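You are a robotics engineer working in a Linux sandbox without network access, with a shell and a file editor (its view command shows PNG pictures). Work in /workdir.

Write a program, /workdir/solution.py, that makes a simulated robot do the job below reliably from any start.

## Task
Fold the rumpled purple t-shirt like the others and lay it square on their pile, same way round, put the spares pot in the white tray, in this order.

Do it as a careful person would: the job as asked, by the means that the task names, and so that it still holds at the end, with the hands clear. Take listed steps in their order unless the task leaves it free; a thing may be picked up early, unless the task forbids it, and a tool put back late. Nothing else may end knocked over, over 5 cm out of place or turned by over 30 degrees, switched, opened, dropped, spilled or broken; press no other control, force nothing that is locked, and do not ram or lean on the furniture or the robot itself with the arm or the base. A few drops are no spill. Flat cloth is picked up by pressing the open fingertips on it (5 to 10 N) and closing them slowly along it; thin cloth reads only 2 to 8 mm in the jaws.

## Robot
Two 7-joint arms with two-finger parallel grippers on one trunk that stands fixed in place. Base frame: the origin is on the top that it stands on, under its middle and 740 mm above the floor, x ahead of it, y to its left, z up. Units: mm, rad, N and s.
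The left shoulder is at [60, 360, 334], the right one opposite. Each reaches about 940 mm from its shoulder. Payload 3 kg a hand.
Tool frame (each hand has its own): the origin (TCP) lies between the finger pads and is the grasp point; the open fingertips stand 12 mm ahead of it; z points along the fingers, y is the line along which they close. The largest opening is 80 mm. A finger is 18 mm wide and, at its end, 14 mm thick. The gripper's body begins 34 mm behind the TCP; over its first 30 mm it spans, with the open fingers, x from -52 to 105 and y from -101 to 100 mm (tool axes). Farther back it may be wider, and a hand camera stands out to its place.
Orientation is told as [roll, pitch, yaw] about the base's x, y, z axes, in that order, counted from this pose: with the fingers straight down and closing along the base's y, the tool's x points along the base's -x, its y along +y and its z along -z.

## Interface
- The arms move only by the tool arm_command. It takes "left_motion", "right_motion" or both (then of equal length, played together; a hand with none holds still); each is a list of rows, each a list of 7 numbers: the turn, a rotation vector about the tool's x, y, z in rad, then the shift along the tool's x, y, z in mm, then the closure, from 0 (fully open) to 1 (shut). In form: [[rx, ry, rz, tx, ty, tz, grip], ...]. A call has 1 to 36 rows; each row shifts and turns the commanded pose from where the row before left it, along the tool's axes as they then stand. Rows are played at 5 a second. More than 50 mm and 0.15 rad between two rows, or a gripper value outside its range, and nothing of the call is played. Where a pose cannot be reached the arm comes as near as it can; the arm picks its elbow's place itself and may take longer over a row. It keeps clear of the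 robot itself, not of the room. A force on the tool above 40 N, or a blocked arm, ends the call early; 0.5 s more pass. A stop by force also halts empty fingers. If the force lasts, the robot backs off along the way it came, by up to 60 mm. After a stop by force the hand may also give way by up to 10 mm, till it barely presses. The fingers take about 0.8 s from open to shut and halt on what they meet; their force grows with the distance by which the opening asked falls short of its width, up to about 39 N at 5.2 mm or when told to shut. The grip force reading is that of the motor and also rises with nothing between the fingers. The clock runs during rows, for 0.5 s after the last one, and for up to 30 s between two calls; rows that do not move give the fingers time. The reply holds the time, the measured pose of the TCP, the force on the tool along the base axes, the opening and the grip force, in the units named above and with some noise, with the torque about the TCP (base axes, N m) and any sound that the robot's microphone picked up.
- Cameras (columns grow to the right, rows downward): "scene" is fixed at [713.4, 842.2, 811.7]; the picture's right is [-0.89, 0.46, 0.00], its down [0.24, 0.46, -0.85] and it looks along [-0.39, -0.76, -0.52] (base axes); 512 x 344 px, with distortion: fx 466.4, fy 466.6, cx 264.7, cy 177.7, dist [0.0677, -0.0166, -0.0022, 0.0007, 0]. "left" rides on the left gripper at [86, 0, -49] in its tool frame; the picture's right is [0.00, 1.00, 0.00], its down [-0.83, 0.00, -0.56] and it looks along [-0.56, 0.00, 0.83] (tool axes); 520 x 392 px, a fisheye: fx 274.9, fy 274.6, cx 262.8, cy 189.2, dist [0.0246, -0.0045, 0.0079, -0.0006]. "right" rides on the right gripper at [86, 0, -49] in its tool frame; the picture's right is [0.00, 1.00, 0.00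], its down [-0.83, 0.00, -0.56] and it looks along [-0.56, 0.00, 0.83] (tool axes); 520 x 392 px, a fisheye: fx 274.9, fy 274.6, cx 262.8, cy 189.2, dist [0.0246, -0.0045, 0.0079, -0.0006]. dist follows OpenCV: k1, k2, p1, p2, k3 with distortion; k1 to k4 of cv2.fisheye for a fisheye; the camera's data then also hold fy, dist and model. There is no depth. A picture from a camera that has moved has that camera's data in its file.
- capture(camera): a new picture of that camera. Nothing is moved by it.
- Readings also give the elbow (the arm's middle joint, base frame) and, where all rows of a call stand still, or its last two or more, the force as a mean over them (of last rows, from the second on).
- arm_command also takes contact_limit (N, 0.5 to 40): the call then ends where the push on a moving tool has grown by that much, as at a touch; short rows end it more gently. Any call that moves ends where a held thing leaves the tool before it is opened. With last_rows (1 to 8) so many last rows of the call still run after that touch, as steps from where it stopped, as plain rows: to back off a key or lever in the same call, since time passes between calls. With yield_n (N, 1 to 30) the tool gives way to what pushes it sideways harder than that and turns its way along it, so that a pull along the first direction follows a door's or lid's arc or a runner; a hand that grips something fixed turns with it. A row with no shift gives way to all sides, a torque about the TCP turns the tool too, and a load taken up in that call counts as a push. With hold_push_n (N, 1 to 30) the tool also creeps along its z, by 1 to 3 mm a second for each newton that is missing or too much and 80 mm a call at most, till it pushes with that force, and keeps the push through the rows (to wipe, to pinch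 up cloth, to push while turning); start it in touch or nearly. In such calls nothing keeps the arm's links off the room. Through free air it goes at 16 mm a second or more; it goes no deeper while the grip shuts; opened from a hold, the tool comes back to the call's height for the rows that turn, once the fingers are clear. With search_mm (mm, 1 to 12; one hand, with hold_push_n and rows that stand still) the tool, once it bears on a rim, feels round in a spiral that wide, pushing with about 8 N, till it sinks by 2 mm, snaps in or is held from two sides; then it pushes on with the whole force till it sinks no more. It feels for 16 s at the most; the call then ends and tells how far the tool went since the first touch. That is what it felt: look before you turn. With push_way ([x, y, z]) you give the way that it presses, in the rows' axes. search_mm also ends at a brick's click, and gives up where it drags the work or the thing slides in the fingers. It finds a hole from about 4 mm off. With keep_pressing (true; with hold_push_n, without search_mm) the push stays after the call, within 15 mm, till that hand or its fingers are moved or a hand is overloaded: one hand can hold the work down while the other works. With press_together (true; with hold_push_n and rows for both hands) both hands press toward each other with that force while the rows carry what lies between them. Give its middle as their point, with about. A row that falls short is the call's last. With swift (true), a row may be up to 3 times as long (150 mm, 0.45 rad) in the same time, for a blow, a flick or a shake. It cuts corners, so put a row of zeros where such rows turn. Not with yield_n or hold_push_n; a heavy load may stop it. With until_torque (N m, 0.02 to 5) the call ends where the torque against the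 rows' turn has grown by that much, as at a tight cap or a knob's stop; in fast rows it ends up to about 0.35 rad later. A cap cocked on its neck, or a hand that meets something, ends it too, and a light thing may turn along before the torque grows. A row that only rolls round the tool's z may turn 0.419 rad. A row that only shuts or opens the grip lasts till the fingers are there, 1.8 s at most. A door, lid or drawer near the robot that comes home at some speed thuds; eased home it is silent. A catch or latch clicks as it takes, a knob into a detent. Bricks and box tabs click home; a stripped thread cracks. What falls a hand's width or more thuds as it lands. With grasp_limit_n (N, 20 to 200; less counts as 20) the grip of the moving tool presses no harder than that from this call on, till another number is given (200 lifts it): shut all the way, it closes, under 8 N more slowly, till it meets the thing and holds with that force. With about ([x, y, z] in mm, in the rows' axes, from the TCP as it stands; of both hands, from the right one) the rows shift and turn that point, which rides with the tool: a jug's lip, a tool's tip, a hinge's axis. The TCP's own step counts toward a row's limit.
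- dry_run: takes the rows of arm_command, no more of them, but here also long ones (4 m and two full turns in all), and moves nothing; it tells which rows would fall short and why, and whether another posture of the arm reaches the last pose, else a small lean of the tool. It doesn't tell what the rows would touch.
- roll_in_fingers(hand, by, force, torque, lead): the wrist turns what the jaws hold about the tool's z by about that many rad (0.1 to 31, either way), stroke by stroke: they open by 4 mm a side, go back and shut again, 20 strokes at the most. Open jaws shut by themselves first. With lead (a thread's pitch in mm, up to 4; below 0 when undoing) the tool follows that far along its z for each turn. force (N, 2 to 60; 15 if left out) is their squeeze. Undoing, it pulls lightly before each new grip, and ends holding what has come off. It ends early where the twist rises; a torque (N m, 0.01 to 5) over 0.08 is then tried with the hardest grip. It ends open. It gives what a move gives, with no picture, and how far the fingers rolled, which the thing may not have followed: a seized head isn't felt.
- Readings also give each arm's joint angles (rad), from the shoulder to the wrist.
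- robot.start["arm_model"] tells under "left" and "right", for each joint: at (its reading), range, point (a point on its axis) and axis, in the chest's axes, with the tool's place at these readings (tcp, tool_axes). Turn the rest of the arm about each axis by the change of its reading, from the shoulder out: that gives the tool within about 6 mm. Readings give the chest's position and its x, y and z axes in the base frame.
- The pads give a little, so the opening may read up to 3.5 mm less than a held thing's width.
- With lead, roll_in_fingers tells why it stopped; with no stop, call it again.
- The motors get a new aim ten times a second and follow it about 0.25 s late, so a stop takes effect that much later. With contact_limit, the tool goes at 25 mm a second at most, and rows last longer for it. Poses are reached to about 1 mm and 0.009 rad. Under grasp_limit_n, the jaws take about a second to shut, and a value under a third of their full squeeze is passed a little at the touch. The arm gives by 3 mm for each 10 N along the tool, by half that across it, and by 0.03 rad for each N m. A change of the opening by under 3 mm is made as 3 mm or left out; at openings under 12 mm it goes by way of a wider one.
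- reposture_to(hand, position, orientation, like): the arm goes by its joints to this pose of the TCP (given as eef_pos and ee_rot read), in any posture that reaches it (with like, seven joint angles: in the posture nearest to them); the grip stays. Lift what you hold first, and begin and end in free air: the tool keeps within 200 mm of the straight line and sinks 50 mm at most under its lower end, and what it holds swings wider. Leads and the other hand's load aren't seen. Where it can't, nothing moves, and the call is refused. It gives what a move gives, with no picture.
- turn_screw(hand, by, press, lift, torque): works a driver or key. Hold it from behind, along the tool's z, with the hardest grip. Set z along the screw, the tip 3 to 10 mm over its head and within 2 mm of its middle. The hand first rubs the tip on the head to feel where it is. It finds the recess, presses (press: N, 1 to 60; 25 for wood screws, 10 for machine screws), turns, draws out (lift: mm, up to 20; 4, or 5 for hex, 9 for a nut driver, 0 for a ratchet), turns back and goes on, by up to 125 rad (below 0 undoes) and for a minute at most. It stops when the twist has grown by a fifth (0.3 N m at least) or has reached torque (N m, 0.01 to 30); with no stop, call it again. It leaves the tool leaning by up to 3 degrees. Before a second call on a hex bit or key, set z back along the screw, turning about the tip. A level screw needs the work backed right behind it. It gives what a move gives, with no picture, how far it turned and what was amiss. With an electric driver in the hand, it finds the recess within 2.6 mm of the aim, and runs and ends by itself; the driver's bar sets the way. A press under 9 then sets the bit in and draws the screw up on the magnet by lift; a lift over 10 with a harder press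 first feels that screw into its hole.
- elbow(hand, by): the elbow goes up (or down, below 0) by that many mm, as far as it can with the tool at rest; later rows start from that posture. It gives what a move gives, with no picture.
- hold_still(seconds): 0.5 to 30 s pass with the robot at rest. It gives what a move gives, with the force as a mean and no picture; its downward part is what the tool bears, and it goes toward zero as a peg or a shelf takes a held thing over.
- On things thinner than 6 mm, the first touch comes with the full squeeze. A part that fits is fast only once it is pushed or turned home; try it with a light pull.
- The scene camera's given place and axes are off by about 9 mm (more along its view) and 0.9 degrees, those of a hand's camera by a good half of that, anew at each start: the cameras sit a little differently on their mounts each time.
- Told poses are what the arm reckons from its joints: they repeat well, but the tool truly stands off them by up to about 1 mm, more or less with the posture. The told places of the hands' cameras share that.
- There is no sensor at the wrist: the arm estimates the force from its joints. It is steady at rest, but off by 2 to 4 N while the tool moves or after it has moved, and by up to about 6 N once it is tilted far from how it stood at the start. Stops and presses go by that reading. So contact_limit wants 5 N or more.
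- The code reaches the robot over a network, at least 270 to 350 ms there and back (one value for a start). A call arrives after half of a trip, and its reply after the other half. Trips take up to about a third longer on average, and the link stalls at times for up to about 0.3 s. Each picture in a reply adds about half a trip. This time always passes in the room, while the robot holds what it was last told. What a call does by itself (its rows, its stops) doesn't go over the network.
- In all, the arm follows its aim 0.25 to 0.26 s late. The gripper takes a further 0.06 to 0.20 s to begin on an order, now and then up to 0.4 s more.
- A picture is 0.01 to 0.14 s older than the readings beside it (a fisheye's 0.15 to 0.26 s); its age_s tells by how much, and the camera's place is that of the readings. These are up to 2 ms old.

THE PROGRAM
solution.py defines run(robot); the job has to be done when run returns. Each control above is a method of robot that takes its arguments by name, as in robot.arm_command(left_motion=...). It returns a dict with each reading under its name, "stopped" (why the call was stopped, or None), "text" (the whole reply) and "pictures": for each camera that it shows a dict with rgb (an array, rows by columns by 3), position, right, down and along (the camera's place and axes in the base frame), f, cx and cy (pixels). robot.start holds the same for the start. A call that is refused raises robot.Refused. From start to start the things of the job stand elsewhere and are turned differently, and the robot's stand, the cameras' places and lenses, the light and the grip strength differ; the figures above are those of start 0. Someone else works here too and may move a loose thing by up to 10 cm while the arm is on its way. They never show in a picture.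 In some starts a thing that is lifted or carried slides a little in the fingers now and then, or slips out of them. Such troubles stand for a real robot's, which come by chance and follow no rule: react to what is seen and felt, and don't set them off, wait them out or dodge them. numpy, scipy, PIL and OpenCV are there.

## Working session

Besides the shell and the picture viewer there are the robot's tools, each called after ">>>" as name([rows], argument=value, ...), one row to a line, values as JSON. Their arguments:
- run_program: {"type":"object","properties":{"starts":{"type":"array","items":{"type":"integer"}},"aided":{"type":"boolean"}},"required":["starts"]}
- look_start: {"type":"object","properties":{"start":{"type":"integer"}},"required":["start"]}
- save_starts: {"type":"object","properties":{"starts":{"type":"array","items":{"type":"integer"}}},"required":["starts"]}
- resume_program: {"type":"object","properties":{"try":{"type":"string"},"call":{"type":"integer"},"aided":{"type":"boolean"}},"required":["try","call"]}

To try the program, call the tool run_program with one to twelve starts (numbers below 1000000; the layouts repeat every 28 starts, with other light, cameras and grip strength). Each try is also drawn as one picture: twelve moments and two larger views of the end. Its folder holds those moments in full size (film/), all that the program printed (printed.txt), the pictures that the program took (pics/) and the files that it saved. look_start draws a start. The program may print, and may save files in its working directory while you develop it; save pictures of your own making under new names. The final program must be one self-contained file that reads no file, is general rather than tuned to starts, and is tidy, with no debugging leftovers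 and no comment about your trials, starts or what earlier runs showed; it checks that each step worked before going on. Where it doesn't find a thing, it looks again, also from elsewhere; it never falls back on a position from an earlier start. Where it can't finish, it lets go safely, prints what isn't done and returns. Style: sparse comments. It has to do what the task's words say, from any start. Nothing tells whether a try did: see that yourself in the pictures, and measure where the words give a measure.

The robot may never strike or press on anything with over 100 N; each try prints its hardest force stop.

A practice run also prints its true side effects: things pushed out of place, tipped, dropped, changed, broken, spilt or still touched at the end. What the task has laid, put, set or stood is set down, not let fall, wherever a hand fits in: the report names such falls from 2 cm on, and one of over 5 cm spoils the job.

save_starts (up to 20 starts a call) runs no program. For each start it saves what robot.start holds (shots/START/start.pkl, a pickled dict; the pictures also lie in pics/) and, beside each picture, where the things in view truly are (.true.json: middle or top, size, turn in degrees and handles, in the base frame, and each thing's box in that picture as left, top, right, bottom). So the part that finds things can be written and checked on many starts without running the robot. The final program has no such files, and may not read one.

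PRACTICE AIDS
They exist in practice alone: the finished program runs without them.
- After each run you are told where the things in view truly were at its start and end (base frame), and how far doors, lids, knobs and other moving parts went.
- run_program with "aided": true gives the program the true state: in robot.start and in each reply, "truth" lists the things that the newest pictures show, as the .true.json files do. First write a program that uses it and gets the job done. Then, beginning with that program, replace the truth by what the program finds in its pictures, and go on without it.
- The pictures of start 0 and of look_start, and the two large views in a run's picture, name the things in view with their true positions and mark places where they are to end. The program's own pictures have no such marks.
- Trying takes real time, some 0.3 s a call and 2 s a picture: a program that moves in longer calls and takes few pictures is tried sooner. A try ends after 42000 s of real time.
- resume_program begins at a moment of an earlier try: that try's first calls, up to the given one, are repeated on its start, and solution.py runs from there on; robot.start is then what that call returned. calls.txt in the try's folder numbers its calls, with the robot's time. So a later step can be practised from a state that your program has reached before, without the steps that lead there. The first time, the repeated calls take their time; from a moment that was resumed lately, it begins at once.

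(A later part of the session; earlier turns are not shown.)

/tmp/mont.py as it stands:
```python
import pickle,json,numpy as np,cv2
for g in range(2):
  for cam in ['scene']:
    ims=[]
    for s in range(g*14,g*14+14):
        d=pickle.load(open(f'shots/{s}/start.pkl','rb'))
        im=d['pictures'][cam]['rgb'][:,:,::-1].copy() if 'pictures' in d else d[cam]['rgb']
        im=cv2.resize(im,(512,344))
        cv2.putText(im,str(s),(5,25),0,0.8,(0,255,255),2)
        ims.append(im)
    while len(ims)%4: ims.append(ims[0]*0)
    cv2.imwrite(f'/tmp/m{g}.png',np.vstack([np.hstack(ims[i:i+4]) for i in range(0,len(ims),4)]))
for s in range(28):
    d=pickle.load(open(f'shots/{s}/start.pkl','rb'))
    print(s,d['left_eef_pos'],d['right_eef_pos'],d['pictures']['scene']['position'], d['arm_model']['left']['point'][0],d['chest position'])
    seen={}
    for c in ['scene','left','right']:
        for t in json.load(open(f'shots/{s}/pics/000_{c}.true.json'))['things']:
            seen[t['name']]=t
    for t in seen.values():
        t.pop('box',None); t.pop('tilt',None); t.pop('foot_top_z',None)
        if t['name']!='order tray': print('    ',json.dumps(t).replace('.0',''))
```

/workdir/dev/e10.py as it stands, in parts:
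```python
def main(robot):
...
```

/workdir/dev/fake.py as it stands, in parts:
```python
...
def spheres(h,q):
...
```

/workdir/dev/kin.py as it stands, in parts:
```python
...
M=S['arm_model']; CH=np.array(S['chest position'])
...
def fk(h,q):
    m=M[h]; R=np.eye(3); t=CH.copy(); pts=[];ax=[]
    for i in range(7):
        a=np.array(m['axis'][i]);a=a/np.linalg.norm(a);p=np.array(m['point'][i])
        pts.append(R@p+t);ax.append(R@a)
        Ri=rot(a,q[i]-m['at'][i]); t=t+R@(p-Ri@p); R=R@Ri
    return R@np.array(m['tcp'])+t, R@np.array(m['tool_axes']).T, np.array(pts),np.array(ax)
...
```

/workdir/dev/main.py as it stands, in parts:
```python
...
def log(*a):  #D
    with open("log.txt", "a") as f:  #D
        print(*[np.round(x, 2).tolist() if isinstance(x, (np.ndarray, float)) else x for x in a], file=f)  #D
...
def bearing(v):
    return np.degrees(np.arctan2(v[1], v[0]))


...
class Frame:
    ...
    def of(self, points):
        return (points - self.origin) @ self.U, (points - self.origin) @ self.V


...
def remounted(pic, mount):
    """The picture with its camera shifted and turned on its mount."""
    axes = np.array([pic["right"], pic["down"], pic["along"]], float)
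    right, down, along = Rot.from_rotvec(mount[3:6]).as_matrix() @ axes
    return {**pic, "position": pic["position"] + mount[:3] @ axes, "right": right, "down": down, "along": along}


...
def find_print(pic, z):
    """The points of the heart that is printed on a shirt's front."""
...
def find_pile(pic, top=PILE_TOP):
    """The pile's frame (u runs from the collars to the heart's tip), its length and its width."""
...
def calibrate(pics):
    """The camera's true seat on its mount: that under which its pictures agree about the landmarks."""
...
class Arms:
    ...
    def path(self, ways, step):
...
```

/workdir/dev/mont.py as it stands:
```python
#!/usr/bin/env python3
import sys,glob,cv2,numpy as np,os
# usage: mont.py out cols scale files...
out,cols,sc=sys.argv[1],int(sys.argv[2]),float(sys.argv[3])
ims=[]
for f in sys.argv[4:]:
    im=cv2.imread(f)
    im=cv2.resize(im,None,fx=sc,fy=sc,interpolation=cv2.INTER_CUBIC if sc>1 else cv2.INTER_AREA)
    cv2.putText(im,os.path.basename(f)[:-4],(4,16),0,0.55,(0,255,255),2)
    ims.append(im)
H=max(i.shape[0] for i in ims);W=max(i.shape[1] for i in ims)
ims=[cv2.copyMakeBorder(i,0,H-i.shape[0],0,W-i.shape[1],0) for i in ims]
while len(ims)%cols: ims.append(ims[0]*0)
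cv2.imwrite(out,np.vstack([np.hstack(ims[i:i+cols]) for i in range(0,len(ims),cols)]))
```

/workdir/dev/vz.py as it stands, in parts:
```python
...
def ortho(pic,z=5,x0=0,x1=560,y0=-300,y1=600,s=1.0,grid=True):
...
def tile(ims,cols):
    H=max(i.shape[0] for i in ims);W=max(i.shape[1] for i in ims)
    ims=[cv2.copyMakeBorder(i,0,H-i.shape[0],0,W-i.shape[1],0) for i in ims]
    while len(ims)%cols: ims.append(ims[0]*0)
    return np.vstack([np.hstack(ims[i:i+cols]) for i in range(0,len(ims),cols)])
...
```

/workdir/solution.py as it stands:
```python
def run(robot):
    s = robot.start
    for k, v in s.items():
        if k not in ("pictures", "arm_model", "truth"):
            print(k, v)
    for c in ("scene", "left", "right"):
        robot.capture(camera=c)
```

```bash
cd /workdir && cp dev/solution_089.py solution.py && python3 dev/mont.py /tmp/a.png 3 1.0 $(ls runs/090_start197/pics/*.png | tail -3) $(ls runs/090_start197/film/*.png | tail -3); cd dev; python3 - <<'E'
import numpy as np, kin, fake, glob, re
from fake import spheres
print(kin.M['left']['range'])
def worst(ql,qr,n=4):
    a,b=spheres('left',np.array(ql)),spheres('right',np.array(qr))
    return sorted((round(np.linalg.norm(c-c2)-r-r2),k,k2) for k,(c,r) in a.items() for k2,(c2,r2) in b.items())[:n]
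ql=[1.129, 0.019, -0.422, 2.82, 0.014, 0.531, 0.614]; qr=[0.637, 0.738, 0.195, 1.681, 0.476, 1.117, -2.59]
print(worst(ql,qr,8))
for h,q in(('left',ql),('right',qr)):
    p,R,pts,ax=kin.fk(h,np.array(q)); print(h,p.round(),R[:,2].round(2),pts.round())
for d in sorted(glob.glob('../runs/08[47]_start*'),key=lambda d:int(d.split('start')[1])):
    t=open(d+'/log.txt').read()
    s=t[t.index('\npacket'):]
    L=s.split('\n')
    print(d.split('/')[-1],L[1][:60]); print('\n'.join(l[:170] for l in L[2:5]))
E
```

```text
[[-2.86234, 2.86234], [-1.72788, 1.72788], [-2.86234, 2.86234], [0.10472, 3.03687], [-2.86234, 2.86234], [-0.57596, 3.12414], [-3.64774, 2.07694]]
[(36, 'J', 'box'), (38, 'box', 'box'), (39, 'box', 'J3'), (44, 'J', 'J3'), (45, 'J3', 'box'), (47, 'J3', 'J3'), (48, 'J4', 'box'), (49, 'J2', 'B')]
left [305. 153.  86.] [-0.17  0.15 -0.97] [[ 60. 360. 334.]
 [ 60. 360. 334.]
 [ 63. 355. 650.]
 [125. 301. 649.]
 [274. 177. 307.]
 [274. 177. 307.]
 [322. 138. 183.]]
right [419. 139.  82.] [-0.58  0.16 -0.8 ] [[  60. -360.  334.]
 [  60. -360.  334.]
 [ 231. -233.  568.]
 [ 270. -185.  513.]
 [ 474.   60.  285.]
 [ 474.   60.  285.]
 [ 477.  123.  162.]]
084_start144 packet [361.67, -146.95] length 228.92 extent -0.08 214.56 s
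  l settle t=187.1 [340.7, -133.5, 139.9] q [1.1, 0.4, -0.0, 2.1, -0.3, 0.7, 1.2] dev 0.02 None
  l n=6 t=189.7 [300.6, -133.1, 80.5] off [-0.24, 0.45, 0.5] w 47.8 F [0.4, 0.9, 0.2] q [1.2, 0.4, -0.0, 2.2, -0.4, 0.6, 1.3]
  r n=6 t=189.7 [416.6, -145.0, 79.9] off [0.29, -0.03, -0.1] w 47.5 F [-1.1, 0.4, -0.7] q [0.2, 0.3, 0.2, 2.4, 0.4, 0.9, -3.0]
084_start145 packet [362.28, 147.72] length 230.4 extent -0.0 218.43 side
  l settle t=197.6 [339.3, 162.0, 139.9] q [0.6, -0.1, 0.0, 2.8, -0.0, 0.7, 0.6] dev 0.01 None
  l n=6 t=199.6 [298.4, 162.1, 79.8] off [-0.47, 0.26, -0.2] w 48.2 F [4.5, 0.9, 1.2] q [0.6, 0.0, 0.1, 2.9, -0.0, 0.5, 0.6]
  r n=6 t=199.6 [419.9, 151.5, 79.8] off [0.24, -0.13, -0.2] w 49.2 F [3.5, -1.1, 0.3] q [0.7, 0.8, 0.2, 1.7, 0.5, 1.1, -2.6]
084_start146 packet [356.57, 156.45] length 230.3 extent 0.0 214.53 sides
  l settle t=197.0 [334.2, 168.0, 140.4] q [0.6, -0.1, 0.0, 2.8, -0.0, 0.7, 0.6] dev 0.05 None
  l n=6 t=199.5 [294.0, 167.9, 80.2] off [-0.32, -0.24, 0.2] w 48.4 F [0.5, 0.7, -2.7] q [0.6, -0.0, 0.1, 2.9, -0.0, 0.5, 0.6]
  r n=6 t=199.5 [412.1, 161.6, 80.5] off [0.1, 0.31, 0.5] w 47.3 F [0.8, 0.5, 1.5] q [0.7, 0.8, 0.2, 1.6, 0.5, 1.1, -2.6]
084_start147 packet [347.54, -152.09] length 229.68 extent -0.0 213.41 si
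  l settle t=203.4 [326.4, -136.0, 140.5] q [1.1, 0.3, 0.0, 2.1, -0.3, 0.7, 1.3] dev 0.02 None
  l n=6 t=205.4 [286.5, -136.1, 79.9] off [-0.27, 0.01, -0.1] w 47.9 F [0.3, -0.1, 1.0] q [1.2, 0.4, 0.0, 2.2, -0.4, 0.6, 1.4]
  r n=6 t=205.4 [401.9, -151.1, 79.5] off [0.03, 0.05, -0.5] w 49.0 F [1.6, -2.1, 1.6] q [0.2, 0.3, 0.2, 2.4, 0.4, 0.9, -3.0]
084_start148 packet [355.8, 161.79] length 232.42 extent -0.0 212.1 sides
  l settle t=201.6 [331.2, 174.1, 139.9] q [0.6, -0.2, 0.0, 2.8, -0.0, 0.7, 0.6] dev 0.04 None
  l n=6 t=204.3 [291.0, 174.8, 80.3] off [-0.03, 0.52, 0.3] w 48.0 F [0.6, 1.4, 2.0] q [0.6, -0.0, 0.1, 2.9, -0.0, 0.5, 0.6]
  r n=6 t=204.3 [414.6, 164.4, 79.7] off [0.94, -0.96, -0.3] w 49.5 F [-0.6, 1.4, 0.1] q [0.7, 0.8, 0.2, 1.6, 0.5, 1.1, -2.6]
084_start149 packet [356.06, 144.41] length 233.72 extent -0.0 214.59 sid
  l settle t=198.8 [334.8, 155.2, 139.6] q [0.5, -0.1, 0.1, 2.8, -0.0, 0.7, 0.6] dev 0.11 None
  l n=6 t=200.8 [294.9, 155.6, 80.3] off [0.16, -0.04, 0.3] w 48.3 F [-0.9, 2.5, 1.9] q [0.6, 0.0, 0.1, 2.8, -0.0, 0.5, 0.7]
  r n=6 t=200.8 [410.8, 147.6, 80.0] off [0.36, 0.3, 0.0] w 49.7 F [-4.3, -0.8, -0.4] q [0.6, 0.7, 0.2, 1.7, 0.5, 1.1, -2.6]
084_start150 packet [372.24, 151.91] length 231.55 extent 0.0 215.65 side
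  l settle t=225.7 [352.4, 169.1, 139.5] q [0.5, -0.1, 0.1, 2.7, -0.1, 0.7, 0.5] dev 0.1 None
  l n=5 t=228.3 [312.5, 168.3, 79.9] off [0.57, -0.36, -0.1] w 47.7 F [0.7, 1.2, 0.7] q [0.5, 0.0, 0.1, 2.8, -0.1, 0.5, 0.6]
  r n=5 t=228.3 [427.3, 152.3, 80.1] off [0.47, -0.44, 0.1] w 49.8 F [0.2, 1.0, 0.7] q [0.6, 0.8, 0.2, 1.6, 0.5, 1.1, -2.6]
084_start151 packet [351.13, 146.48] length 230.89 extent -0.05 214.73 si
  l settle t=199.0 [330.3, 161.0, 140.1] q [0.6, -0.1, 0.1, 2.8, -0.0, 0.7, 0.6] dev 0.06 None
  l n=6 t=203.4 [290.2, 161.4, 80.0] off [0.13, 0.82, 0.0] w 47.8 F [0.8, -1.0, 0.2] q [-0.8, -0.3, 1.7, 2.8, 0.7, 0.6, 0.2]
  r n=6 t=203.4 [406.5, 149.1, 79.9] off [1.06, 0.95, -0.1] w 49.2 F [-1.2, 0.0, 1.0] q [0.7, 0.7, 0.2, 1.7, 0.5, 1.1, -2.6]
084_start152 packet [354.88, 163.19] length 227.06 extent 0.0 210.13 side
  l settle t=198.0 [332.7, 172.9, 139.8] q [0.5, -0.2, 0.1, 2.8, -0.0, 0.7, 0.6] dev 0.09 None
  l n=6 t=200.8 [293.5, 174.0, 80.9] off [0.61, 0.75, 0.9] w 48.0 F [0.1, -1.2, -0.4] q [0.5, -0.0, 0.1, 2.9, -0.0, 0.5, 0.7]
  r n=6 t=200.8 [408.6, 168.3, 79.4] off [-0.74, -0.42, -0.6] w 49.6 F [0.5, 0.4, 2.1] q [0.3, 0.9, 0.6, 1.6, 0.1, 1.1, -2.4]
084_start153 packet [357.08, 147.89] length 229.23 extent -0.0 210.03 sid
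  l settle t=191.7 [333.9, 161.0, 140.3] q [0.6, -0.1, 0.0, 2.8, -0.0, 0.7, 0.6] dev 0.03 None
  l n=6 t=193.7 [293.3, 162.1, 79.4] off [-0.52, 0.5, -0.6] w 48.3 F [0.5, 0.7, 0.8] q [0.6, 0.0, 0.1, 2.9, -0.0, 0.5, 0.6]
  r n=6 t=193.7 [414.0, 150.6, 79.8] off [-0.1, 0.6, -0.2] w 49.0 F [0.7, -2.6, -0.1] q [0.6, 0.7, 0.2, 1.7, 0.5, 1.1, -2.6]
084_start154 packet [357.56, -151.43] length 230.87 extent -0.0 217.37 si
  l settle t=189.9 [337.0, -136.2, 140.0] q [1.1, 0.4, 0.0, 2.1, -0.3, 0.7, 1.2] dev 0.02 None
  l n=6 t=193.2 [295.9, -137.0, 80.2] off [-0.71, 0.04, 0.2] w 48.2 F [0.4, 0.0, 1.1] q [1.1, 0.4, 0.0, 2.2, -0.4, 0.6, 1.3]
  r n=6 t=193.2 [412.5, -149.6, 79.9] off [0.01, -0.35, -0.1] w 47.2 F [0.8, 1.0, 1.1] q [0.2, 0.3, 0.2, 2.4, 0.4, 0.9, -3.0]
084_start155 packet [353.89, 146.24] length 229.27 extent 0.0 219.99 side
  l settle t=201.2 [332.1, 160.6, 139.9] q [0.6, -0.1, 0.0, 2.8, -0.0, 0.7, 0.6] dev 0.02 None
  l n=6 t=203.3 [291.9, 160.9, 80.4] off [-0.42, 0.41, 0.4] w 48.0 F [0.6, 0.0, -0.7] q [0.6, 0.0, 0.1, 2.9, -0.0, 0.5, 0.6]
  r n=6 t=203.3 [409.9, 150.3, 79.9] off [0.36, 0.56, -0.1] w 49.9 F [-1.5, -0.9, 0.4] q [0.6, 0.7, 0.2, 1.7, 0.5, 1.1, -2.6]
087_start156 packet [352.74, 163.6] length 229.88 extent -0.0 211.96 side
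  l settle t=202.6 [331.9, 176.5, 140.3] q [0.6, -0.2, 0.0, 2.8, -0.0, 0.7, 0.6] dev 0.02 None
  l n=6 t=207.1 [291.9, 176.2, 80.5] off [0.59, -0.14, 0.5] w 48.2 F [0.7, -0.4, 2.3] q [-0.8, -0.5, 1.7, 2.8, 0.9, 0.7, 0.0]
  r n=6 t=207.1 [407.3, 169.5, 80.0] off [-0.16, 0.15, 0.0] w 49.8 F [0.0, -2.8, 0.5] q [0.7, 0.8, 0.2, 1.6, 0.5, 1.1, -2.6]
087_start157 packet [360.89, 154.37] length 231.57 extent 0.0 219.01 side
  l settle t=193.9 [333.9, 171.9, 140.2] q [0.6, -0.1, 0.0, 2.8, -0.1, 0.7, 0.6] dev 0.02 None
  l n=6 t=195.9 [294.3, 172.3, 80.2] off [-0.09, 0.86, 0.2] w 47.9 F [1.2, 1.0, 0.5] q [0.6, -0.0, 0.1, 2.9, -0.0, 0.5, 0.6]
  r n=6 t=195.9 [421.5, 155.4, 80.3] off [0.19, 0.52, 0.3] w 49.0 F [-0.6, 1.4, -1.4] q [0.6, 0.8, 0.2, 1.6, 0.5, 1.1, -2.6]
087_start158 packet [346.62, 140.1] length 229.66 extent -1.04 222.38 sid
  l settle t=195.8 [325.8, 160.1, 140.1] q [0.6, -0.1, 0.0, 2.8, -0.0, 0.7, 0.6] dev 0.03 None
  l n=6 t=198.3 [286.5, 159.3, 80.2] off [0.42, -0.24, 0.2] w 47.9 F [2.3, 0.5, 0.3] q [0.6, -0.0, 0.1, 2.9, -0.0, 0.5, 0.7]
  r n=6 t=198.3 [401.1, 141.2, 80.0] off [0.21, 0.38, 0.0] w 47.5 F [-1.1, -2.6, 1.1] q [0.6, 0.7, 0.2, 1.7, 0.5, 1.1, -2.6]
087_start171 packet [352.09, 139.06] length 236.48 extent 0.0 219.05 side
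  l settle t=206.8 [331.9, 155.0, 140.0] q [0.6, -0.1, 0.0, 2.8, -0.0, 0.7, 0.6] dev 0.01 None
  l n=5 t=208.8 [291.9, 155.1, 79.5] off [0.39, 0.1, -0.5] w 48.3 F [0.3, 1.9, 0.4] q [0.7, 0.0, 0.1, 2.9, -0.0, 0.5, 0.7]
  r n=5 t=208.8 [406.7, 140.3, 79.6] off [0.22, 0.88, -0.4] w 49.8 F [0.1, 0.9, 1.9] q [0.6, 0.7, 0.2, 1.7, 0.5, 1.1, -2.6]
087_start172 packet [346.62, -153.15] length 230.84 extent 0.0 217.66 sid
  l settle t=202.1 [325.5, -139.3, 139.8] q [1.1, 0.4, -0.0, 2.1, -0.3, 0.7, 1.3] dev 0.02 None
  l n=6 t=204.2 [285.7, -139.5, 80.0] off [0.1, 0.07, 0.0] w 47.5 F [1.0, 1.3, 0.2] q [1.2, 0.4, -0.0, 2.2, -0.3, 0.6, 1.4]
  r n=6 t=204.2 [400.6, -150.0, 80.0] off [-0.5, 0.35, 0.0] w 49.6 F [-0.5, 0.9, -0.1] q [0.2, 0.3, 0.2, 2.4, 0.4, 0.9, -3.0]
087_start173 packet [339.19, 145.02] length 233.96 extent -0.0 215.97 sid
  l settle t=202.8 [318.4, 160.2, 139.8] q [0.6, -0.2, 0.0, 2.8, -0.0, 0.7, 0.6] dev 0.05 None
  l n=6 t=205.6 [278.9, 159.8, 80.1] off [0.78, 0.11, 0.1] w 48.1 F [0.7, 0.3, 1.8] q [0.6, -0.0, 0.1, 2.9, -0.0, 0.5, 0.7]
  r n=6 t=205.6 [393.9, 147.0, 80.0] off [0.41, 0.1, 0.0] w 49.0 F [-0.3, -0.2, -0.3] q [0.6, 0.7, 0.2, 1.7, 0.5, 1.1, -2.6]
087_start174 packet [359.78, 149.41] length 232.46 extent 0.0 220.01 side
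  l settle t=215.8 [339.0, 163.7, 140.3] q [0.5, -0.1, 0.1, 2.8, -0.0, 0.7, 0.5] dev 0.1 None
  l n=6 t=219.2 [299.4, 163.5, 80.1] off [0.3, -0.28, 0.1] w 47.6 F [-1.5, -2.4, 1.6] q [0.6, 0.0, 0.1, 2.9, -0.1, 0.5, 0.6]
  r n=6 t=219.2 [414.8, 151.4, 80.1] off [0.3, -0.33, 0.1] w 47.3 F [-4.2, -0.3, 0.7] q [0.6, 0.7, 0.2, 1.7, 0.5, 1.1, -2.6]
087_start175 packet [341.72, -151.86] length 229.05 extent -0.0 221.13 si
  l settle t=203.9 [322.1, -136.4, 140.2] q [1.1, 0.3, 0.0, 2.1, -0.3, 0.7, 1.2] dev 0.04 None
  l n=6 t=205.9 [281.3, -135.8, 80.1] off [-0.01, -0.44, 0.1] w 48.1 F [0.1, -0.1, 0.9] q [1.2, 0.4, 0.0, 2.2, -0.4, 0.6, 1.4]
  r n=6 t=205.9 [396.0, -152.9, 79.7] off [-0.1, -0.67, -0.3] w 49.2 F [2.7, -1.2, -0.6] q [0.2, 0.3, 0.2, 2.4, 0.4, 0.9, -3.0]
087_start176 packet [353.99, 150.71] length 231.5 extent -0.24 210.23 sid
  l settle t=198.2 [331.5, 163.6, 139.9] q [0.6, -0.1, 0.0, 2.8, -0.0, 0.7, 0.6] dev 0.03 None
  l n=6 t=201.2 [291.5, 162.4, 80.3] off [0.39, -0.62, 0.3] w 48.4 F [-1.0, -0.2, 3.1] q [0.6, 0.0, 0.1, 2.9, -0.0, 0.5, 0.6]
  r n=6 t=201.2 [410.3, 159.1, 79.6] off [-0.67, 0.1, -0.4] w 48.0 F [-1.1, -0.8, 0.5] q [0.7, 0.8, 0.2, 1.7, 0.5, 1.1, -2.6]
087_start177 packet [355.64, 151.74] length 230.88 extent 0.0 219.77 side
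  l settle t=204.4 [332.1, 167.1, 139.6] q [0.6, -0.1, 0.1, 2.8, -0.0, 0.7, 0.6] dev 0.06 None
  l n=6 t=206.5 [292.2, 166.8, 80.1] off [-0.28, 0.22, 0.1] w 48.1 F [-2.5, -1.2, 0.4] q [0.6, -0.0, 0.1, 2.9, -0.0, 0.5, 0.6]
  r n=6 t=206.5 [412.2, 153.8, 79.8] off [-0.25, -0.19, -0.2] w 49.8 F [2.4, 0.4, 2.3] q [0.6, 0.8, 0.2, 1.7, 0.5, 1.1, -2.6]
087_start178 packet [347.21, 149.9] length 229.8 extent 0.0 215.55 sides 
  l settle t=188.5 [326.1, 164.1, 140.0] q [0.6, -0.2, 0.0, 2.8, -0.0, 0.7, 0.6] dev 0.02 None
  l n=6 t=192.9 [286.7, 164.6, 80.3] off [0.48, 0.09, 0.3] w 48.1 F [0.7, -0.3, -0.6] q [-0.7, -0.4, 1.7, 2.8, 0.8, 0.7, 0.1]
  r n=6 t=192.9 [401.8, 156.5, 79.9] off [-0.13, 0.31, -0.1] w 49.9 F [2.1, 1.7, 1.0] q [0.7, 0.7, 0.2, 1.7, 0.5, 1.1, -2.6]
087_start179 packet [360.33, 162.22] length 231.54 extent 0.0 212.55 side
  l settle t=196.5 [336.9, 174.8, 139.8] q [0.6, -0.1, 0.0, 2.8, -0.0, 0.7, 0.6] dev 0.05 None
  l n=6 t=198.5 [297.1, 174.9, 79.3] off [-0.29, 0.63, -0.7] w 47.9 F [0.4, -0.8, -0.7] q [0.6, -0.0, 0.1, 2.9, -0.0, 0.5, 0.7]
  r n=6 t=198.5 [416.0, 168.1, 79.6] off [-0.09, 0.57, -0.4] w 49.4 F [-0.4, 1.0, 0.4] q [0.7, 0.8, 0.2, 1.6, 0.4, 1.1, -2.6]
```

View /tmp/a.png

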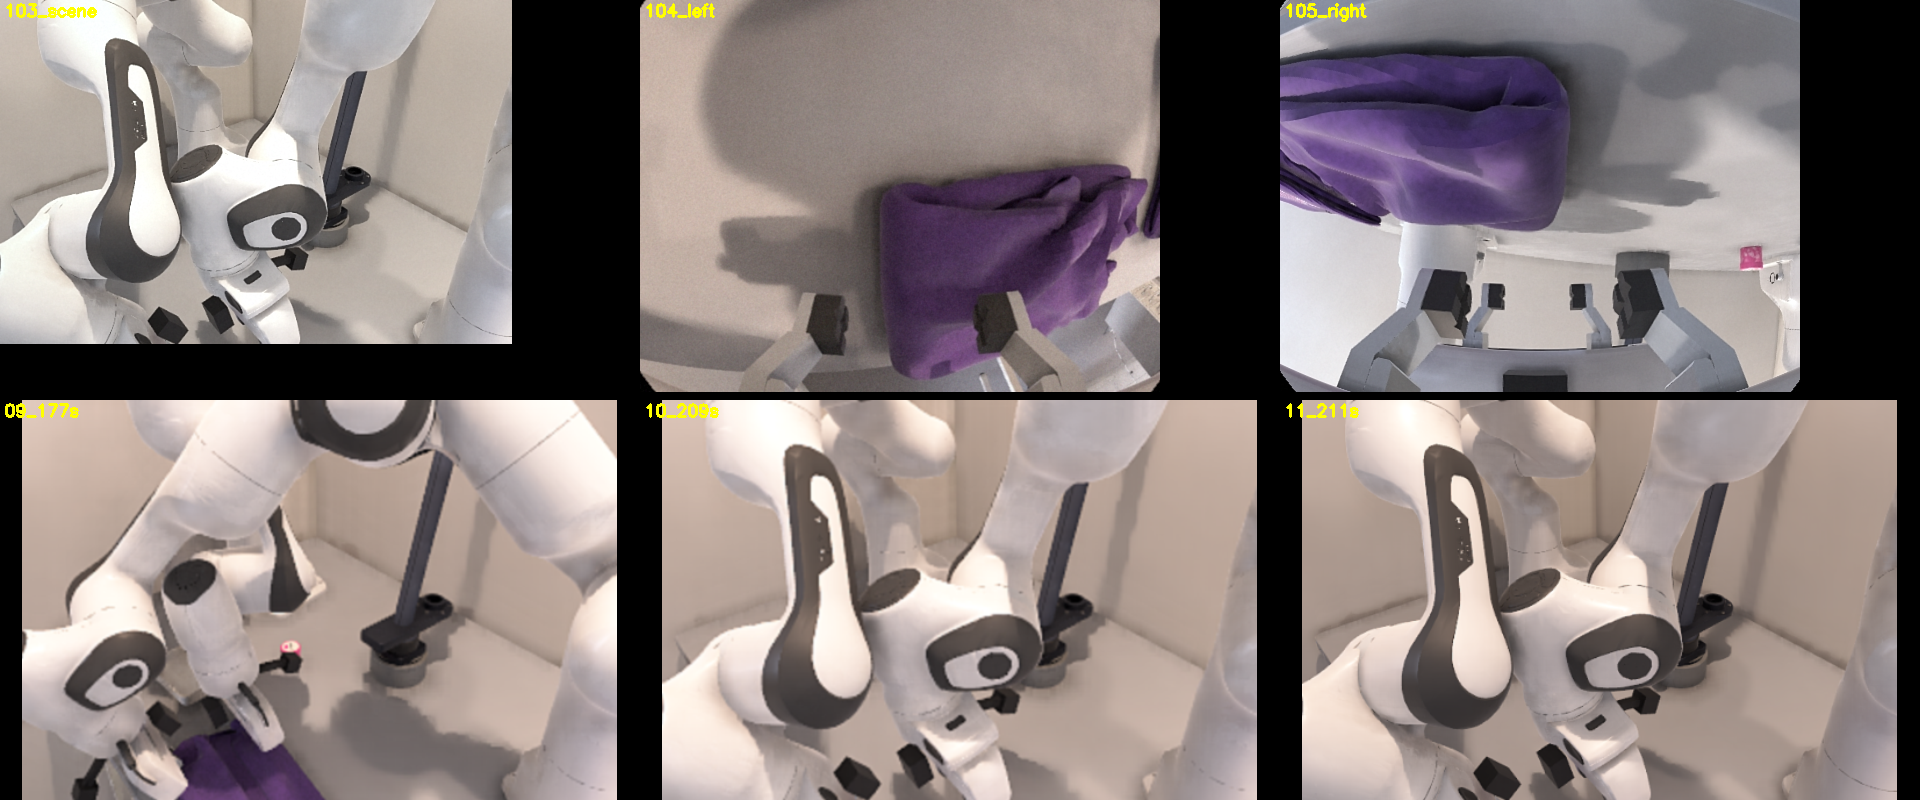

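```bash
cd /workdir && grep -l "leant on" runs/*/log.txt runs/*/printed.txt 2>/dev/null | wc -l; grep -o -H "the [a-z]* [a-z]* leant on[^']*" runs/0[5-9]*/log.txt | sed 's/runs.//; s/.log.txt//' | head -50; grep -H -c "was blocked" runs/0[6-9]*/log.txt | grep -v ':0'; sed -n 490,570p dev/main.py; cat runs/087_start178/log.txt | sed -n '/STEP lay_on_pile/,/STEP check/p' | cut -c1-190
```

```text
9
058_start87:the right forearm leant on something, up to 37 N
069_start115:the right forearm leant on something, up to 15 N
069_start115:the right forearm leant on something, up to 34 N
runs/069_start115/log.txt:4
        at = {hand: self.aim[hand] for hand in HANDS if any(hand in way for way in ways)}
        path = []
        for way in ways:
            legs, rows = {}, way.get("rows", 1)
            for hand, (p, R, g) in at.items():
                goal = (*way.get(hand, ()), None, None, None)
                q, Q, c = (old if new is None else new for old, new in zip((p, R, g), goal))
                twist = Rot.from_matrix(R.T @ Q).as_rotvec()
                legs[hand] = p, q - p, R, twist, c, g - c
                rows = max(rows, int(np.ceil(max(norm(q - p) / step, norm(twist) / 0.13))))
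            for t in np.linspace(0, 1, rows + 1)[1:]:
                at = {hand: (p + t * shift, R @ Rot.from_rotvec(t * twist).as_matrix(), c + (1 - t) * back)
                      for hand, (p, shift, R, twist, c, back) in legs.items()}
                path.append(at)
        return path

    def go(self, *ways, step=45.0, **options):
        """Moves through ways, each {hand: (place, rotation, closure), "rows": least number of rows}.

        Parts that are None or left out stay. Returns whether a contact_limit ended the move.
        """
        path, resumes_left = self.path(ways, step) if any(ways) else [], 3
        while path:
            part, path, motions = path[:36], path[36:], {}
            held = [hand for hand in part[0] if self.holds(hand) and all(at[hand][2] == SHUT for at in part)]
            for hand in part[0]:
                motions[hand + "_motion"] = rows_between([self.aim[hand]] + [at[hand] for at in part])
            self.reply = self.robot.arm_command(**motions, **options)
            ended = self.reply["stopped"] or ("out of reach" in self.reply["text"] and "out of reach")
            for hand, goal in part[-1].items():
                actual = self.measured(hand, goal[2])
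                log(f"  {hand[0]} n={len(part)} t={self.reply['clock']}", actual[0], "off", actual[0] - goal[0], "w", self.width(hand), "F", self.reply[hand + "_force"], "q", np.round(self.reply[hand + "_joint angles"], 1))  #D
                drifted = abs(goal[0][2]) > 30 and norm(actual[0] - goal[0]) > 2.5
                self.aim[hand] = actual if ended or drifted else goal
            if ended:  #D
                log("   TEXT", ended, [l for l in self.reply["text"].split("\n") if "joints allow" not in l and not l.startswith(("left_", "right_", "chest", "clock"))])  #D
            if not all(self.holds(hand) for hand in held) or "held thing left" in (self.reply["stopped"] or ""):
                raise Setback("what was held slipped from the fingers")
            if self.reply["stopped"] and "contact_limit" in options:
                return True
            row = self.row_to_resume(len(part))
            if row and resumes_left:
                resumes_left -= 1
                self.aim.update({hand: self.measured(hand, goal[2]) for hand, goal in part[row - 1].items()})
                path = self.path([part[row - 1]], 15) + part[row:] + path
            elif self.reply["stopped"] or any(norm(self.place(hand) - at[0]) > 25 for hand, at in part[-1].items()):
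                raise Blocked(f"a move ended early ({ended})")
        return False

    def row_to_resume(self, rows):
        """Where to go on after a passing jolt on the table top, or after the arms just failed to clear each other."""
        jolt = re.search(r"row (\d+) \((\w+) hand\): the force on the tool passed", self.reply["stopped"] or "")
        if jolt and 0 < self.place(jolt[2])[2] < 32 and norm(self.reply[jolt[2] + "_force"]) < 15:
            return int(jolt[1])
        near = re.search(r"row (\d+): the arm would meet the other arm; short by ([\d.]+) mm", self.reply["text"])
        if near and int(near[1]) < rows and float(near[2]) < 15 and not self.reply["stopped"]:
            return int(near[1]) + 1

    def reaches(self, hand, places, Q):
        rows = rows_between([self.aim[hand]] + [(p, Q, self.aim[hand][2]) for p in places])
        return "every row is in reach" in self.robot.dry_run(**{hand + "_motion": rows})["text"]

    def settle(self, hand, p, Q, closure=None, swing=0.0):
        """Goes by the joints to a pose, with the wrist unwound and the elbow up or swung outward."""
        side, p = 1 if hand == "left" else -1, np.asarray(p, float)
        base = -side * np.arctan2(*(p - 210 * Q[:, 2] - SHOULDER[hand])[1::-1])
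        roll = side * np.arctan2(-Q[0, 1], Q[1, 1])
        guess = [base - swing, swing / 2, swing, 2.1, -swing / 2, 1.3, base + roll - 2 * np.pi * (roll > 1.8)]
        like = joints_for(self.robot.start["arm_model"][hand], p - self.robot.start["chest position"], Q, guess)
        try:
            self.reply = self.robot.reposture_to(
                hand=hand, position=[float(x) for x in p], like=[float(x) for x in like],
                orientation=[float(x) for x in Rot.from_matrix(Q @ FINGERS_DOWN).as_euler("xyz")])
        except self.robot.Refused as refusal:
            raise Setback(f"a pose is out of reach ({refusal})") from None
        log(f"  {hand[0]} settle t={self.reply['clock']}", self.reply[hand + "_eef_pos"], "q", np.round(self.reply[hand + "_joint angles"], 1), "dev", float(np.abs(like - self.reply[hand + "_joint angles"]).max()), self.reply["stopped"])  #D
        if self.reply["stopped"]:
            self.aim[hand] = self.measured(hand, self.aim[hand][2])
            raise Setback(f"a move ended early ({self.reply['stopped']})")
        self.aim[hand] = p, Q, self.aim[hand][2]
        if closure is not None and closure != self.aim[hand][2]:
STEP lay_on_pile
  r settle t=174.6 [521.0, -27.9, 169.8] q [0.5, 0.6, 0.1, 1.7, 0.3, 1.4, -2.7] dev 0.07 None
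  r n=1 t=175.8 [521.0, -27.8, 169.8] off [0.0, 0.16, -0.2] w 55.9 F [1.6, 1.7, 1.0] q [0.5, 0.6, 0.1, 1.7, 0.3, 1.4, -2.7]
  l settle t=181.0 [385.4, 482.5, 311.0] q [-0.2, -0.2, -0.0, 2.3, -0.2, 1.6, -0.2] dev 0.04 None
  l n=1 t=182.5 [385.5, 482.4, 310.9] off [0.36, 0.29, -0.39] w 48.1 F [0.0, -1.5, 0.0] q [-0.2, -0.2, -0.0, 2.3, -0.2, 1.6, -0.2]
   look left []
   skew 0.34 -0.02
   pile [291.31, 481.93] (array([276.7, 484. ]), 221, 182)
  l settle t=185.5 [403.6, 211.9, 341.1] q [0.3, -0.2, -0.0, 2.2, 0.2, 1.7, 0.3] dev 0.01 None
   look left []
packet [347.21, 149.9] length 229.8 extent 0.0 215.55 sides [(-79, 79), (-77, 80), (-79, 81), (-87, 82), (-80, 82), (-80, 82)]
  l settle t=188.5 [326.1, 164.1, 140.0] q [0.6, -0.2, 0.0, 2.8, -0.0, 0.7, 0.6] dev 0.02 None
  l n=6 t=192.9 [286.7, 164.6, 80.3] off [0.48, 0.09, 0.3] w 48.1 F [0.7, -0.3, -0.6] q [-0.7, -0.4, 1.7, 2.8, 0.8, 0.7, 0.1]
  r n=6 t=192.9 [401.8, 156.5, 79.9] off [-0.13, 0.31, -0.1] w 49.9 F [2.1, 1.7, 1.0] q [0.7, 0.7, 0.2, 1.7, 0.5, 1.1, -2.6]
  l n=12 t=196.7 [289.7, 184.9, 19.8] off [1.64, -1.53, 3.3] w 8.6 F [1.6, -1.4, 10.9] q [-1.2, -0.6, 2.2, 2.8, 1.1, 0.6, -0.2]
  r n=12 t=196.7 [405.4, 177.9, 21.1] off [1.63, -0.21, 4.6] w 7.8 F [-0.7, -2.1, 12.5] q [0.7, 0.9, 0.2, 1.6, 0.5, 1.0, -2.6]
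  l n=9 t=199.6 [368.7, 259.5, 278.1] off [-0.07, 0.59, 1.3] w 7.3 F [-1.2, -1.1, -0.7] q [-0.5, -0.7, 0.7, 2.6, 0.5, 1.3, -0.8]
  r n=9 t=199.6 [463.6, 192.2, 276.8] off [-0.19, -0.17, 0.0] w 7.3 F [2.0, 1.3, 0.5] q [0.7, 0.7, 0.1, 1.3, 0.6, 1.5, -1.8]
  l n=11 t=203.0 [401.0, 294.4, 305.5] off [0.15, -0.3, -0.3] w 7.0 F [-0.2, -2.1, -2.1] q [-0.1, -0.5, 0.4, 2.6, 0.0, 1.2, -1.3]
  r n=11 t=203.0 [411.1, 178.9, 306.1] off [0.14, -0.24, 0.3] w 7.3 F [0.8, -0.1, 0.5] q [0.8, 0.2, 0.1, 2.0, 0.9, 0.7, -1.4]
   look left []
hang lead -1.41 rise 8.22 corner 69.57 short 19.43 spread 58
  l n=10 t=206.4 [185.2, 543.1, 279.7] off [0.27, -0.14, 0.2] w 7.0 F [1.1, -0.8, -0.2] q [-0.5, -0.4, 0.0, 2.7, -0.5, 1.7, -1.9]
  r n=10 t=206.4 [189.1, 427.7, 272.5] off [0.58, 0.4, 1.21] w 7.0 F [1.2, 2.0, 1.0] q [1.0, 0.8, 0.4, 1.4, 1.1, 0.9, -0.7]
  l n=8 t=208.9 [367.4, 548.3, 71.7] off [0.42, -0.57, 0.11] w 7.0 F [-0.1, 1.4, 0.5] q [-0.4, 0.3, 0.0, 2.4, -0.5, 1.0, -1.6]
  r n=8 t=208.9 [362.1, 432.5, 70.3] off [-0.38, -0.18, 0.14] w 7.0 F [-0.2, 2.9, 0.2] q [1.0, 1.3, 0.2, 0.8, 0.9, 0.9, -0.9]
  l n=9 t=212.9 [437.1, 524.5, 220.0] off [-0.17, 0.46, 0.0] w 35.9 F [0.5, -0.8, 0.1] q [-0.4, 0.1, 0.0, 2.2, -0.2, 1.4, -1.5]
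  r n=9 t=212.9 [437.1, 203.5, 220.2] off [-0.06, -0.38, 0.2] w 36.1 F [0.1, 2.2, -0.2] q [0.6, 0.5, 0.2, 1.8, 1.1, 0.9, -1.3]
STEP check_pile
```

```bash
cd /workdir && cat dev/fin.py; echo; ls -t dev | head; ls -t /tmp/*.py /tmp/*.png 2>/dev/null | head; sed -n 912,966p dev/main.py
```

```text
"""fin.py run [starts]: strip, packet and finished pile of each try, from above and calibrated."""
import sys,glob,re,types,numpy as np,cv2
sys.path.insert(0,'/workdir/dev'); import vz
M=types.ModuleType('m'); exec(open('/workdir/dev/main.py').read(),M.__dict__); M.log=lambda *a:None
rows=[]
for d in sorted(glob.glob('/workdir/runs/%s_start*'%sys.argv[1])):
    n=d.split('start')[1]
    if sys.argv[2:] and n not in sys.argv[2:] or 'STEP fold_in_half' not in open(d+'/log.txt').read(): continue
    t=open(d+'/log.txt').read(); m=np.array(eval(re.search(r"mount (.*)",t)[1])['left']); py=185 if float(re.search(r"side (\S+)",t)[1])<200 else 485
    F=sorted(glob.glob(d+'/pics/*_left.png'))[1:]; step=None; k=0; P={}
    for l in t.split('\n'):
        if l.startswith('STEP'): step=l[5:]
        if 'look left' in l: P.setdefault(step,[]).append(F[k]); k+=1
    ims=[]
    for st,i,z,box in(('fold_in_half',0,8,(170,470,py-580,py-80)),('lay_on_pile',1,14,(190,490,py-370,py-70)),('check_pile',0,55,(125,425,py-140,py+140))):
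        if st in P:
            p=vz.load(P[st][i]); p={k:(np.array(v) if isinstance(v,list) else v) for k,v in p.items()}
            im=vz.ortho(M.remounted(p,m),z,*box,1.0,grid=False); im=np.clip((im/255.)**0.7*255,0,255).astype(np.uint8)
            if st=='check_pile': cv2.rectangle(im,(140-94,275-114-125),(140+94,275+114-125),(0,255,0),1)
        else: im=np.zeros((300,box[3]-box[2],3),np.uint8)
        ims.append(im)
    r=np.hstack(ims); cv2.putText(r,n,(5,20),0,0.7,(0,0,255),2); rows.append(r)
cv2.imwrite('/tmp/m.png',vz.tile(rows,1 if len(rows)<4 else 2))

main_089.py
solution_089.py
main.py
solution_088.py
topf.py
main_087.py
tail.py
hc.py
reg.py
main_084.py
/tmp/a.png
/tmp/p188.png
/tmp/m.png
/tmp/t.py
/tmp/c.py
/tmp/h.py
/tmp/h64.png
/tmp/h57.png
/tmp/h77.png
/tmp/h65.png
    def lay_on_pile(self):
        """Lifts the packet by its fold, lets it hang straight and lays it down the other way up, collar first."""
        arms = self.arms
        arms.settle("right", self.at(50, -400, 170), leaning(Frame((0, 0), self.axis).V, 35), 0.3)
        self.measure_pile(self.heart)
        packet, u, v = self.measure_packet()
        length, spread = packet.of(self.collar)[0] + SLIP, max(np.ptp(v[u < 50]) / 2 - np.mean(INSET), 58)
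        if abs(length - FOLDED_LENGTH) > 35 or not 170 < np.ptp(u) < 260 or not 140 < np.ptp(v) < 235:
            raise Setback("the shirt did not fold in half")
        aside = (INSET[0] - INSET[1]) / 2
        bite = {hand: u[np.abs(v - aside - k * spread) < 10].min() + 6 for hand, k in zip(HANDS, (-1, 1))}
        middle, lead = (bite["left"] + bite["right"]) / 2, bite["left"] - bite["right"]
        pile, level = self.pile, PILE_TOP + length
        reach = norm(packet.origin - SHOULDER["left"][:2])
        left_lean, right_lean = (np.interp(reach, (420, 540), leans) for leans in ((-10, 9), (36, 31)))

        def pair(centre, along, pitch=0, lead=0, slope=0, lean=40, closure=None):
            """Both hands on the fold, the left leading along cloth that slopes from the vertical."""
            f = Frame((0, 0), along)
            P = turn(np.cross(UP, [*f.U, 0]), pitch)
            up, ahead = lead / 2 * heading(slope)
            centre, apart = centre + f.at(0, aside, 0), f.at(ahead, -spread, up)
            return {"left": (centre + apart, P @ leaning(-f.V, left_lean), closure),
                    "right": (centre - apart, P @ leaning(f.V, lean), closure)}
        over = pair(packet.at(middle, 0, 80), packet.U, -8, lead, 90, right_lean, AJAR)
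        arms.settle("left", over["left"][0] + [40, 0, 60], over["left"][1])
        arms.go(over)
        try:
            arms.pinch({hand: over[hand][0][:2] for hand in HANDS}, packet.U, 16.5, 22)
        except Missed:
            arms.go({"right": (self.at(50, -400, 170),)})
            raise
        rise, hanging = 0.0, Frame(pile.at(122, 255), heading(5))
        arms.go(pair(packet.at(middle + 30, 0, 50), packet.U, 0, lead, 90),
                pair(packet.at(55, 0, 150) + [40, 0, 0], heading(75)),
                pair(pile.at(135, 265, level + 6), heading(55), 10, rise))
        arms.go(pair(hanging.at(0, 0, level + 35), hanging.U, 10, rise), {"rows": 4})
        corner = find_corner(arms.look("left"), hanging, level + 35 - 190)
        short = 0 if corner is None else spread + np.mean(INSET) + 5 - corner
        rise += np.clip(0.5 * (short - np.clip(short, -3, 3)), -10, 10)
        log("hang lead", lead, "rise", rise, "corner", corner, "short", short, "spread", spread)  #D

        def laying(share, height, pitch, slope, lean, closure=None):
            centre = pile.at((share - 0.5) * length, 0, PILE_TOP + height * length)
            return pair(centre, pile.U, pitch, rise, slope, lean, closure)
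        arms.go(pair(pile.at(52, 85, level + 35), pile.U, 35, rise), laying(0.38, 1.11, 50, 0, 38),
                laying(0.11, 1.02, 60, 0, 38))
        arms.go(laying(0.11, 0.87, 60, 0, 38), laying(0.25, 0.74, 55, 10, 38), laying(0.53, 0.49, 48, 30, 38),
                laying(0.76, 0.28, 42, 50, 40), laying(0.885, 0.13, 38, 80, 40))
        arms.go({hand: (None, None, 0.55) for hand in HANDS}, laying(1.06, 0.3, 35, 80, 45),
                {"right": (pile.at(152, 285, 220),), "left": (pile.at(162, -35, 220), tool(-70, 35))})

    def check_pile(self):
        self.arms.settle("right", *overhead(self.at(-111, -640, 420)))
```

```bash
cd /workdir && cat > dev/fin2.py <<'E'
"""fin2.py run : finished pile of each try from above, calibrated, without a log."""
import sys,glob,types,numpy as np,cv2
sys.path.insert(0,'/workdir/dev'); import vz
M=types.ModuleType('m'); exec(open('/workdir/dev/main.py').read(),M.__dict__); M.log=lambda *a:None
def load(f):
    p=vz.load(f); return {k:(np.array(v) if isinstance(v,list) else v) for k,v in p.items()}
def one(d):
    n=d.split('start')[1]; F=sorted(glob.glob(d+'/pics/*_left.png'))[1:]
    pics=[load(f) for f in F[:4]]; m=M.calibrate(pics)
    before=M.find_pile(M.remounted(pics[-1],m)); py=185 if before[0].origin[1]<300 else 485
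    p=M.remounted(load(F[-1]),m)
    im=vz.ortho(p,55,125,425,py-140,py+140,1.0,grid=False); im=np.clip((im/255.)**0.7*255,0,255).astype(np.uint8)
    cv2.rectangle(im,(140-94,275-114-125),(140+94,275+114-125),(0,255,0),1); cv2.putText(im,n,(5,20),0,0.7,(0,0,255),2)
    a=M.find_pile(p,59); h=M.find_print(p,59)
    print(n,a and 'size %.0f x %.0f  off %s turn %.1f heart %.0f'%(a[1],a[2],(a[0].origin-before[0].origin).round(),M.bearing(a[0].U)-M.bearing(before[0].U),a[0].of(h.mean(0))[1]),flush=True)
    return cv2.resize(im,None,fx=1.5,fy=1.5)
cv2.imwrite('/tmp/m.png',vz.tile([one(d) for d in sorted(glob.glob('/workdir/runs/%s_start*'%sys.argv[1]))],4))
E
python3 dev/fin2.py 089
```

```text
192 size 221 x 185  off [-5.  4.] turn -1.2 heart 3
193 size 224 x 197  off [-2.  6.] turn -4.4 heart 7
194 size 225 x 196  off [-6.  3.] turn -1.7 heart -5
195 size 227 x 202  off [-5. -5.] turn -0.1 heart -12
196 size 225 x 191  off [-5.  5.] turn 4.3 heart 8
197 size 209 x 187  off [  4. -16.] turn -0.7 heart -1
198 size 221 x 185  off [-3.  2.] turn -1.6 heart 3
199 size 226 x 186  off [-5.  3.] turn -1.8 heart 7
200 size 226 x 184  off [-3.  3.] turn -0.7 heart -11
201 size 225 x 207  off [-4.  6.] turn -1.7 heart 3
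202 size 227 x 186  off [-5.  0.] turn -6.3 heart -5
203 size 228 x 195  off [-1.  5.] turn -3.3 heart -0
```

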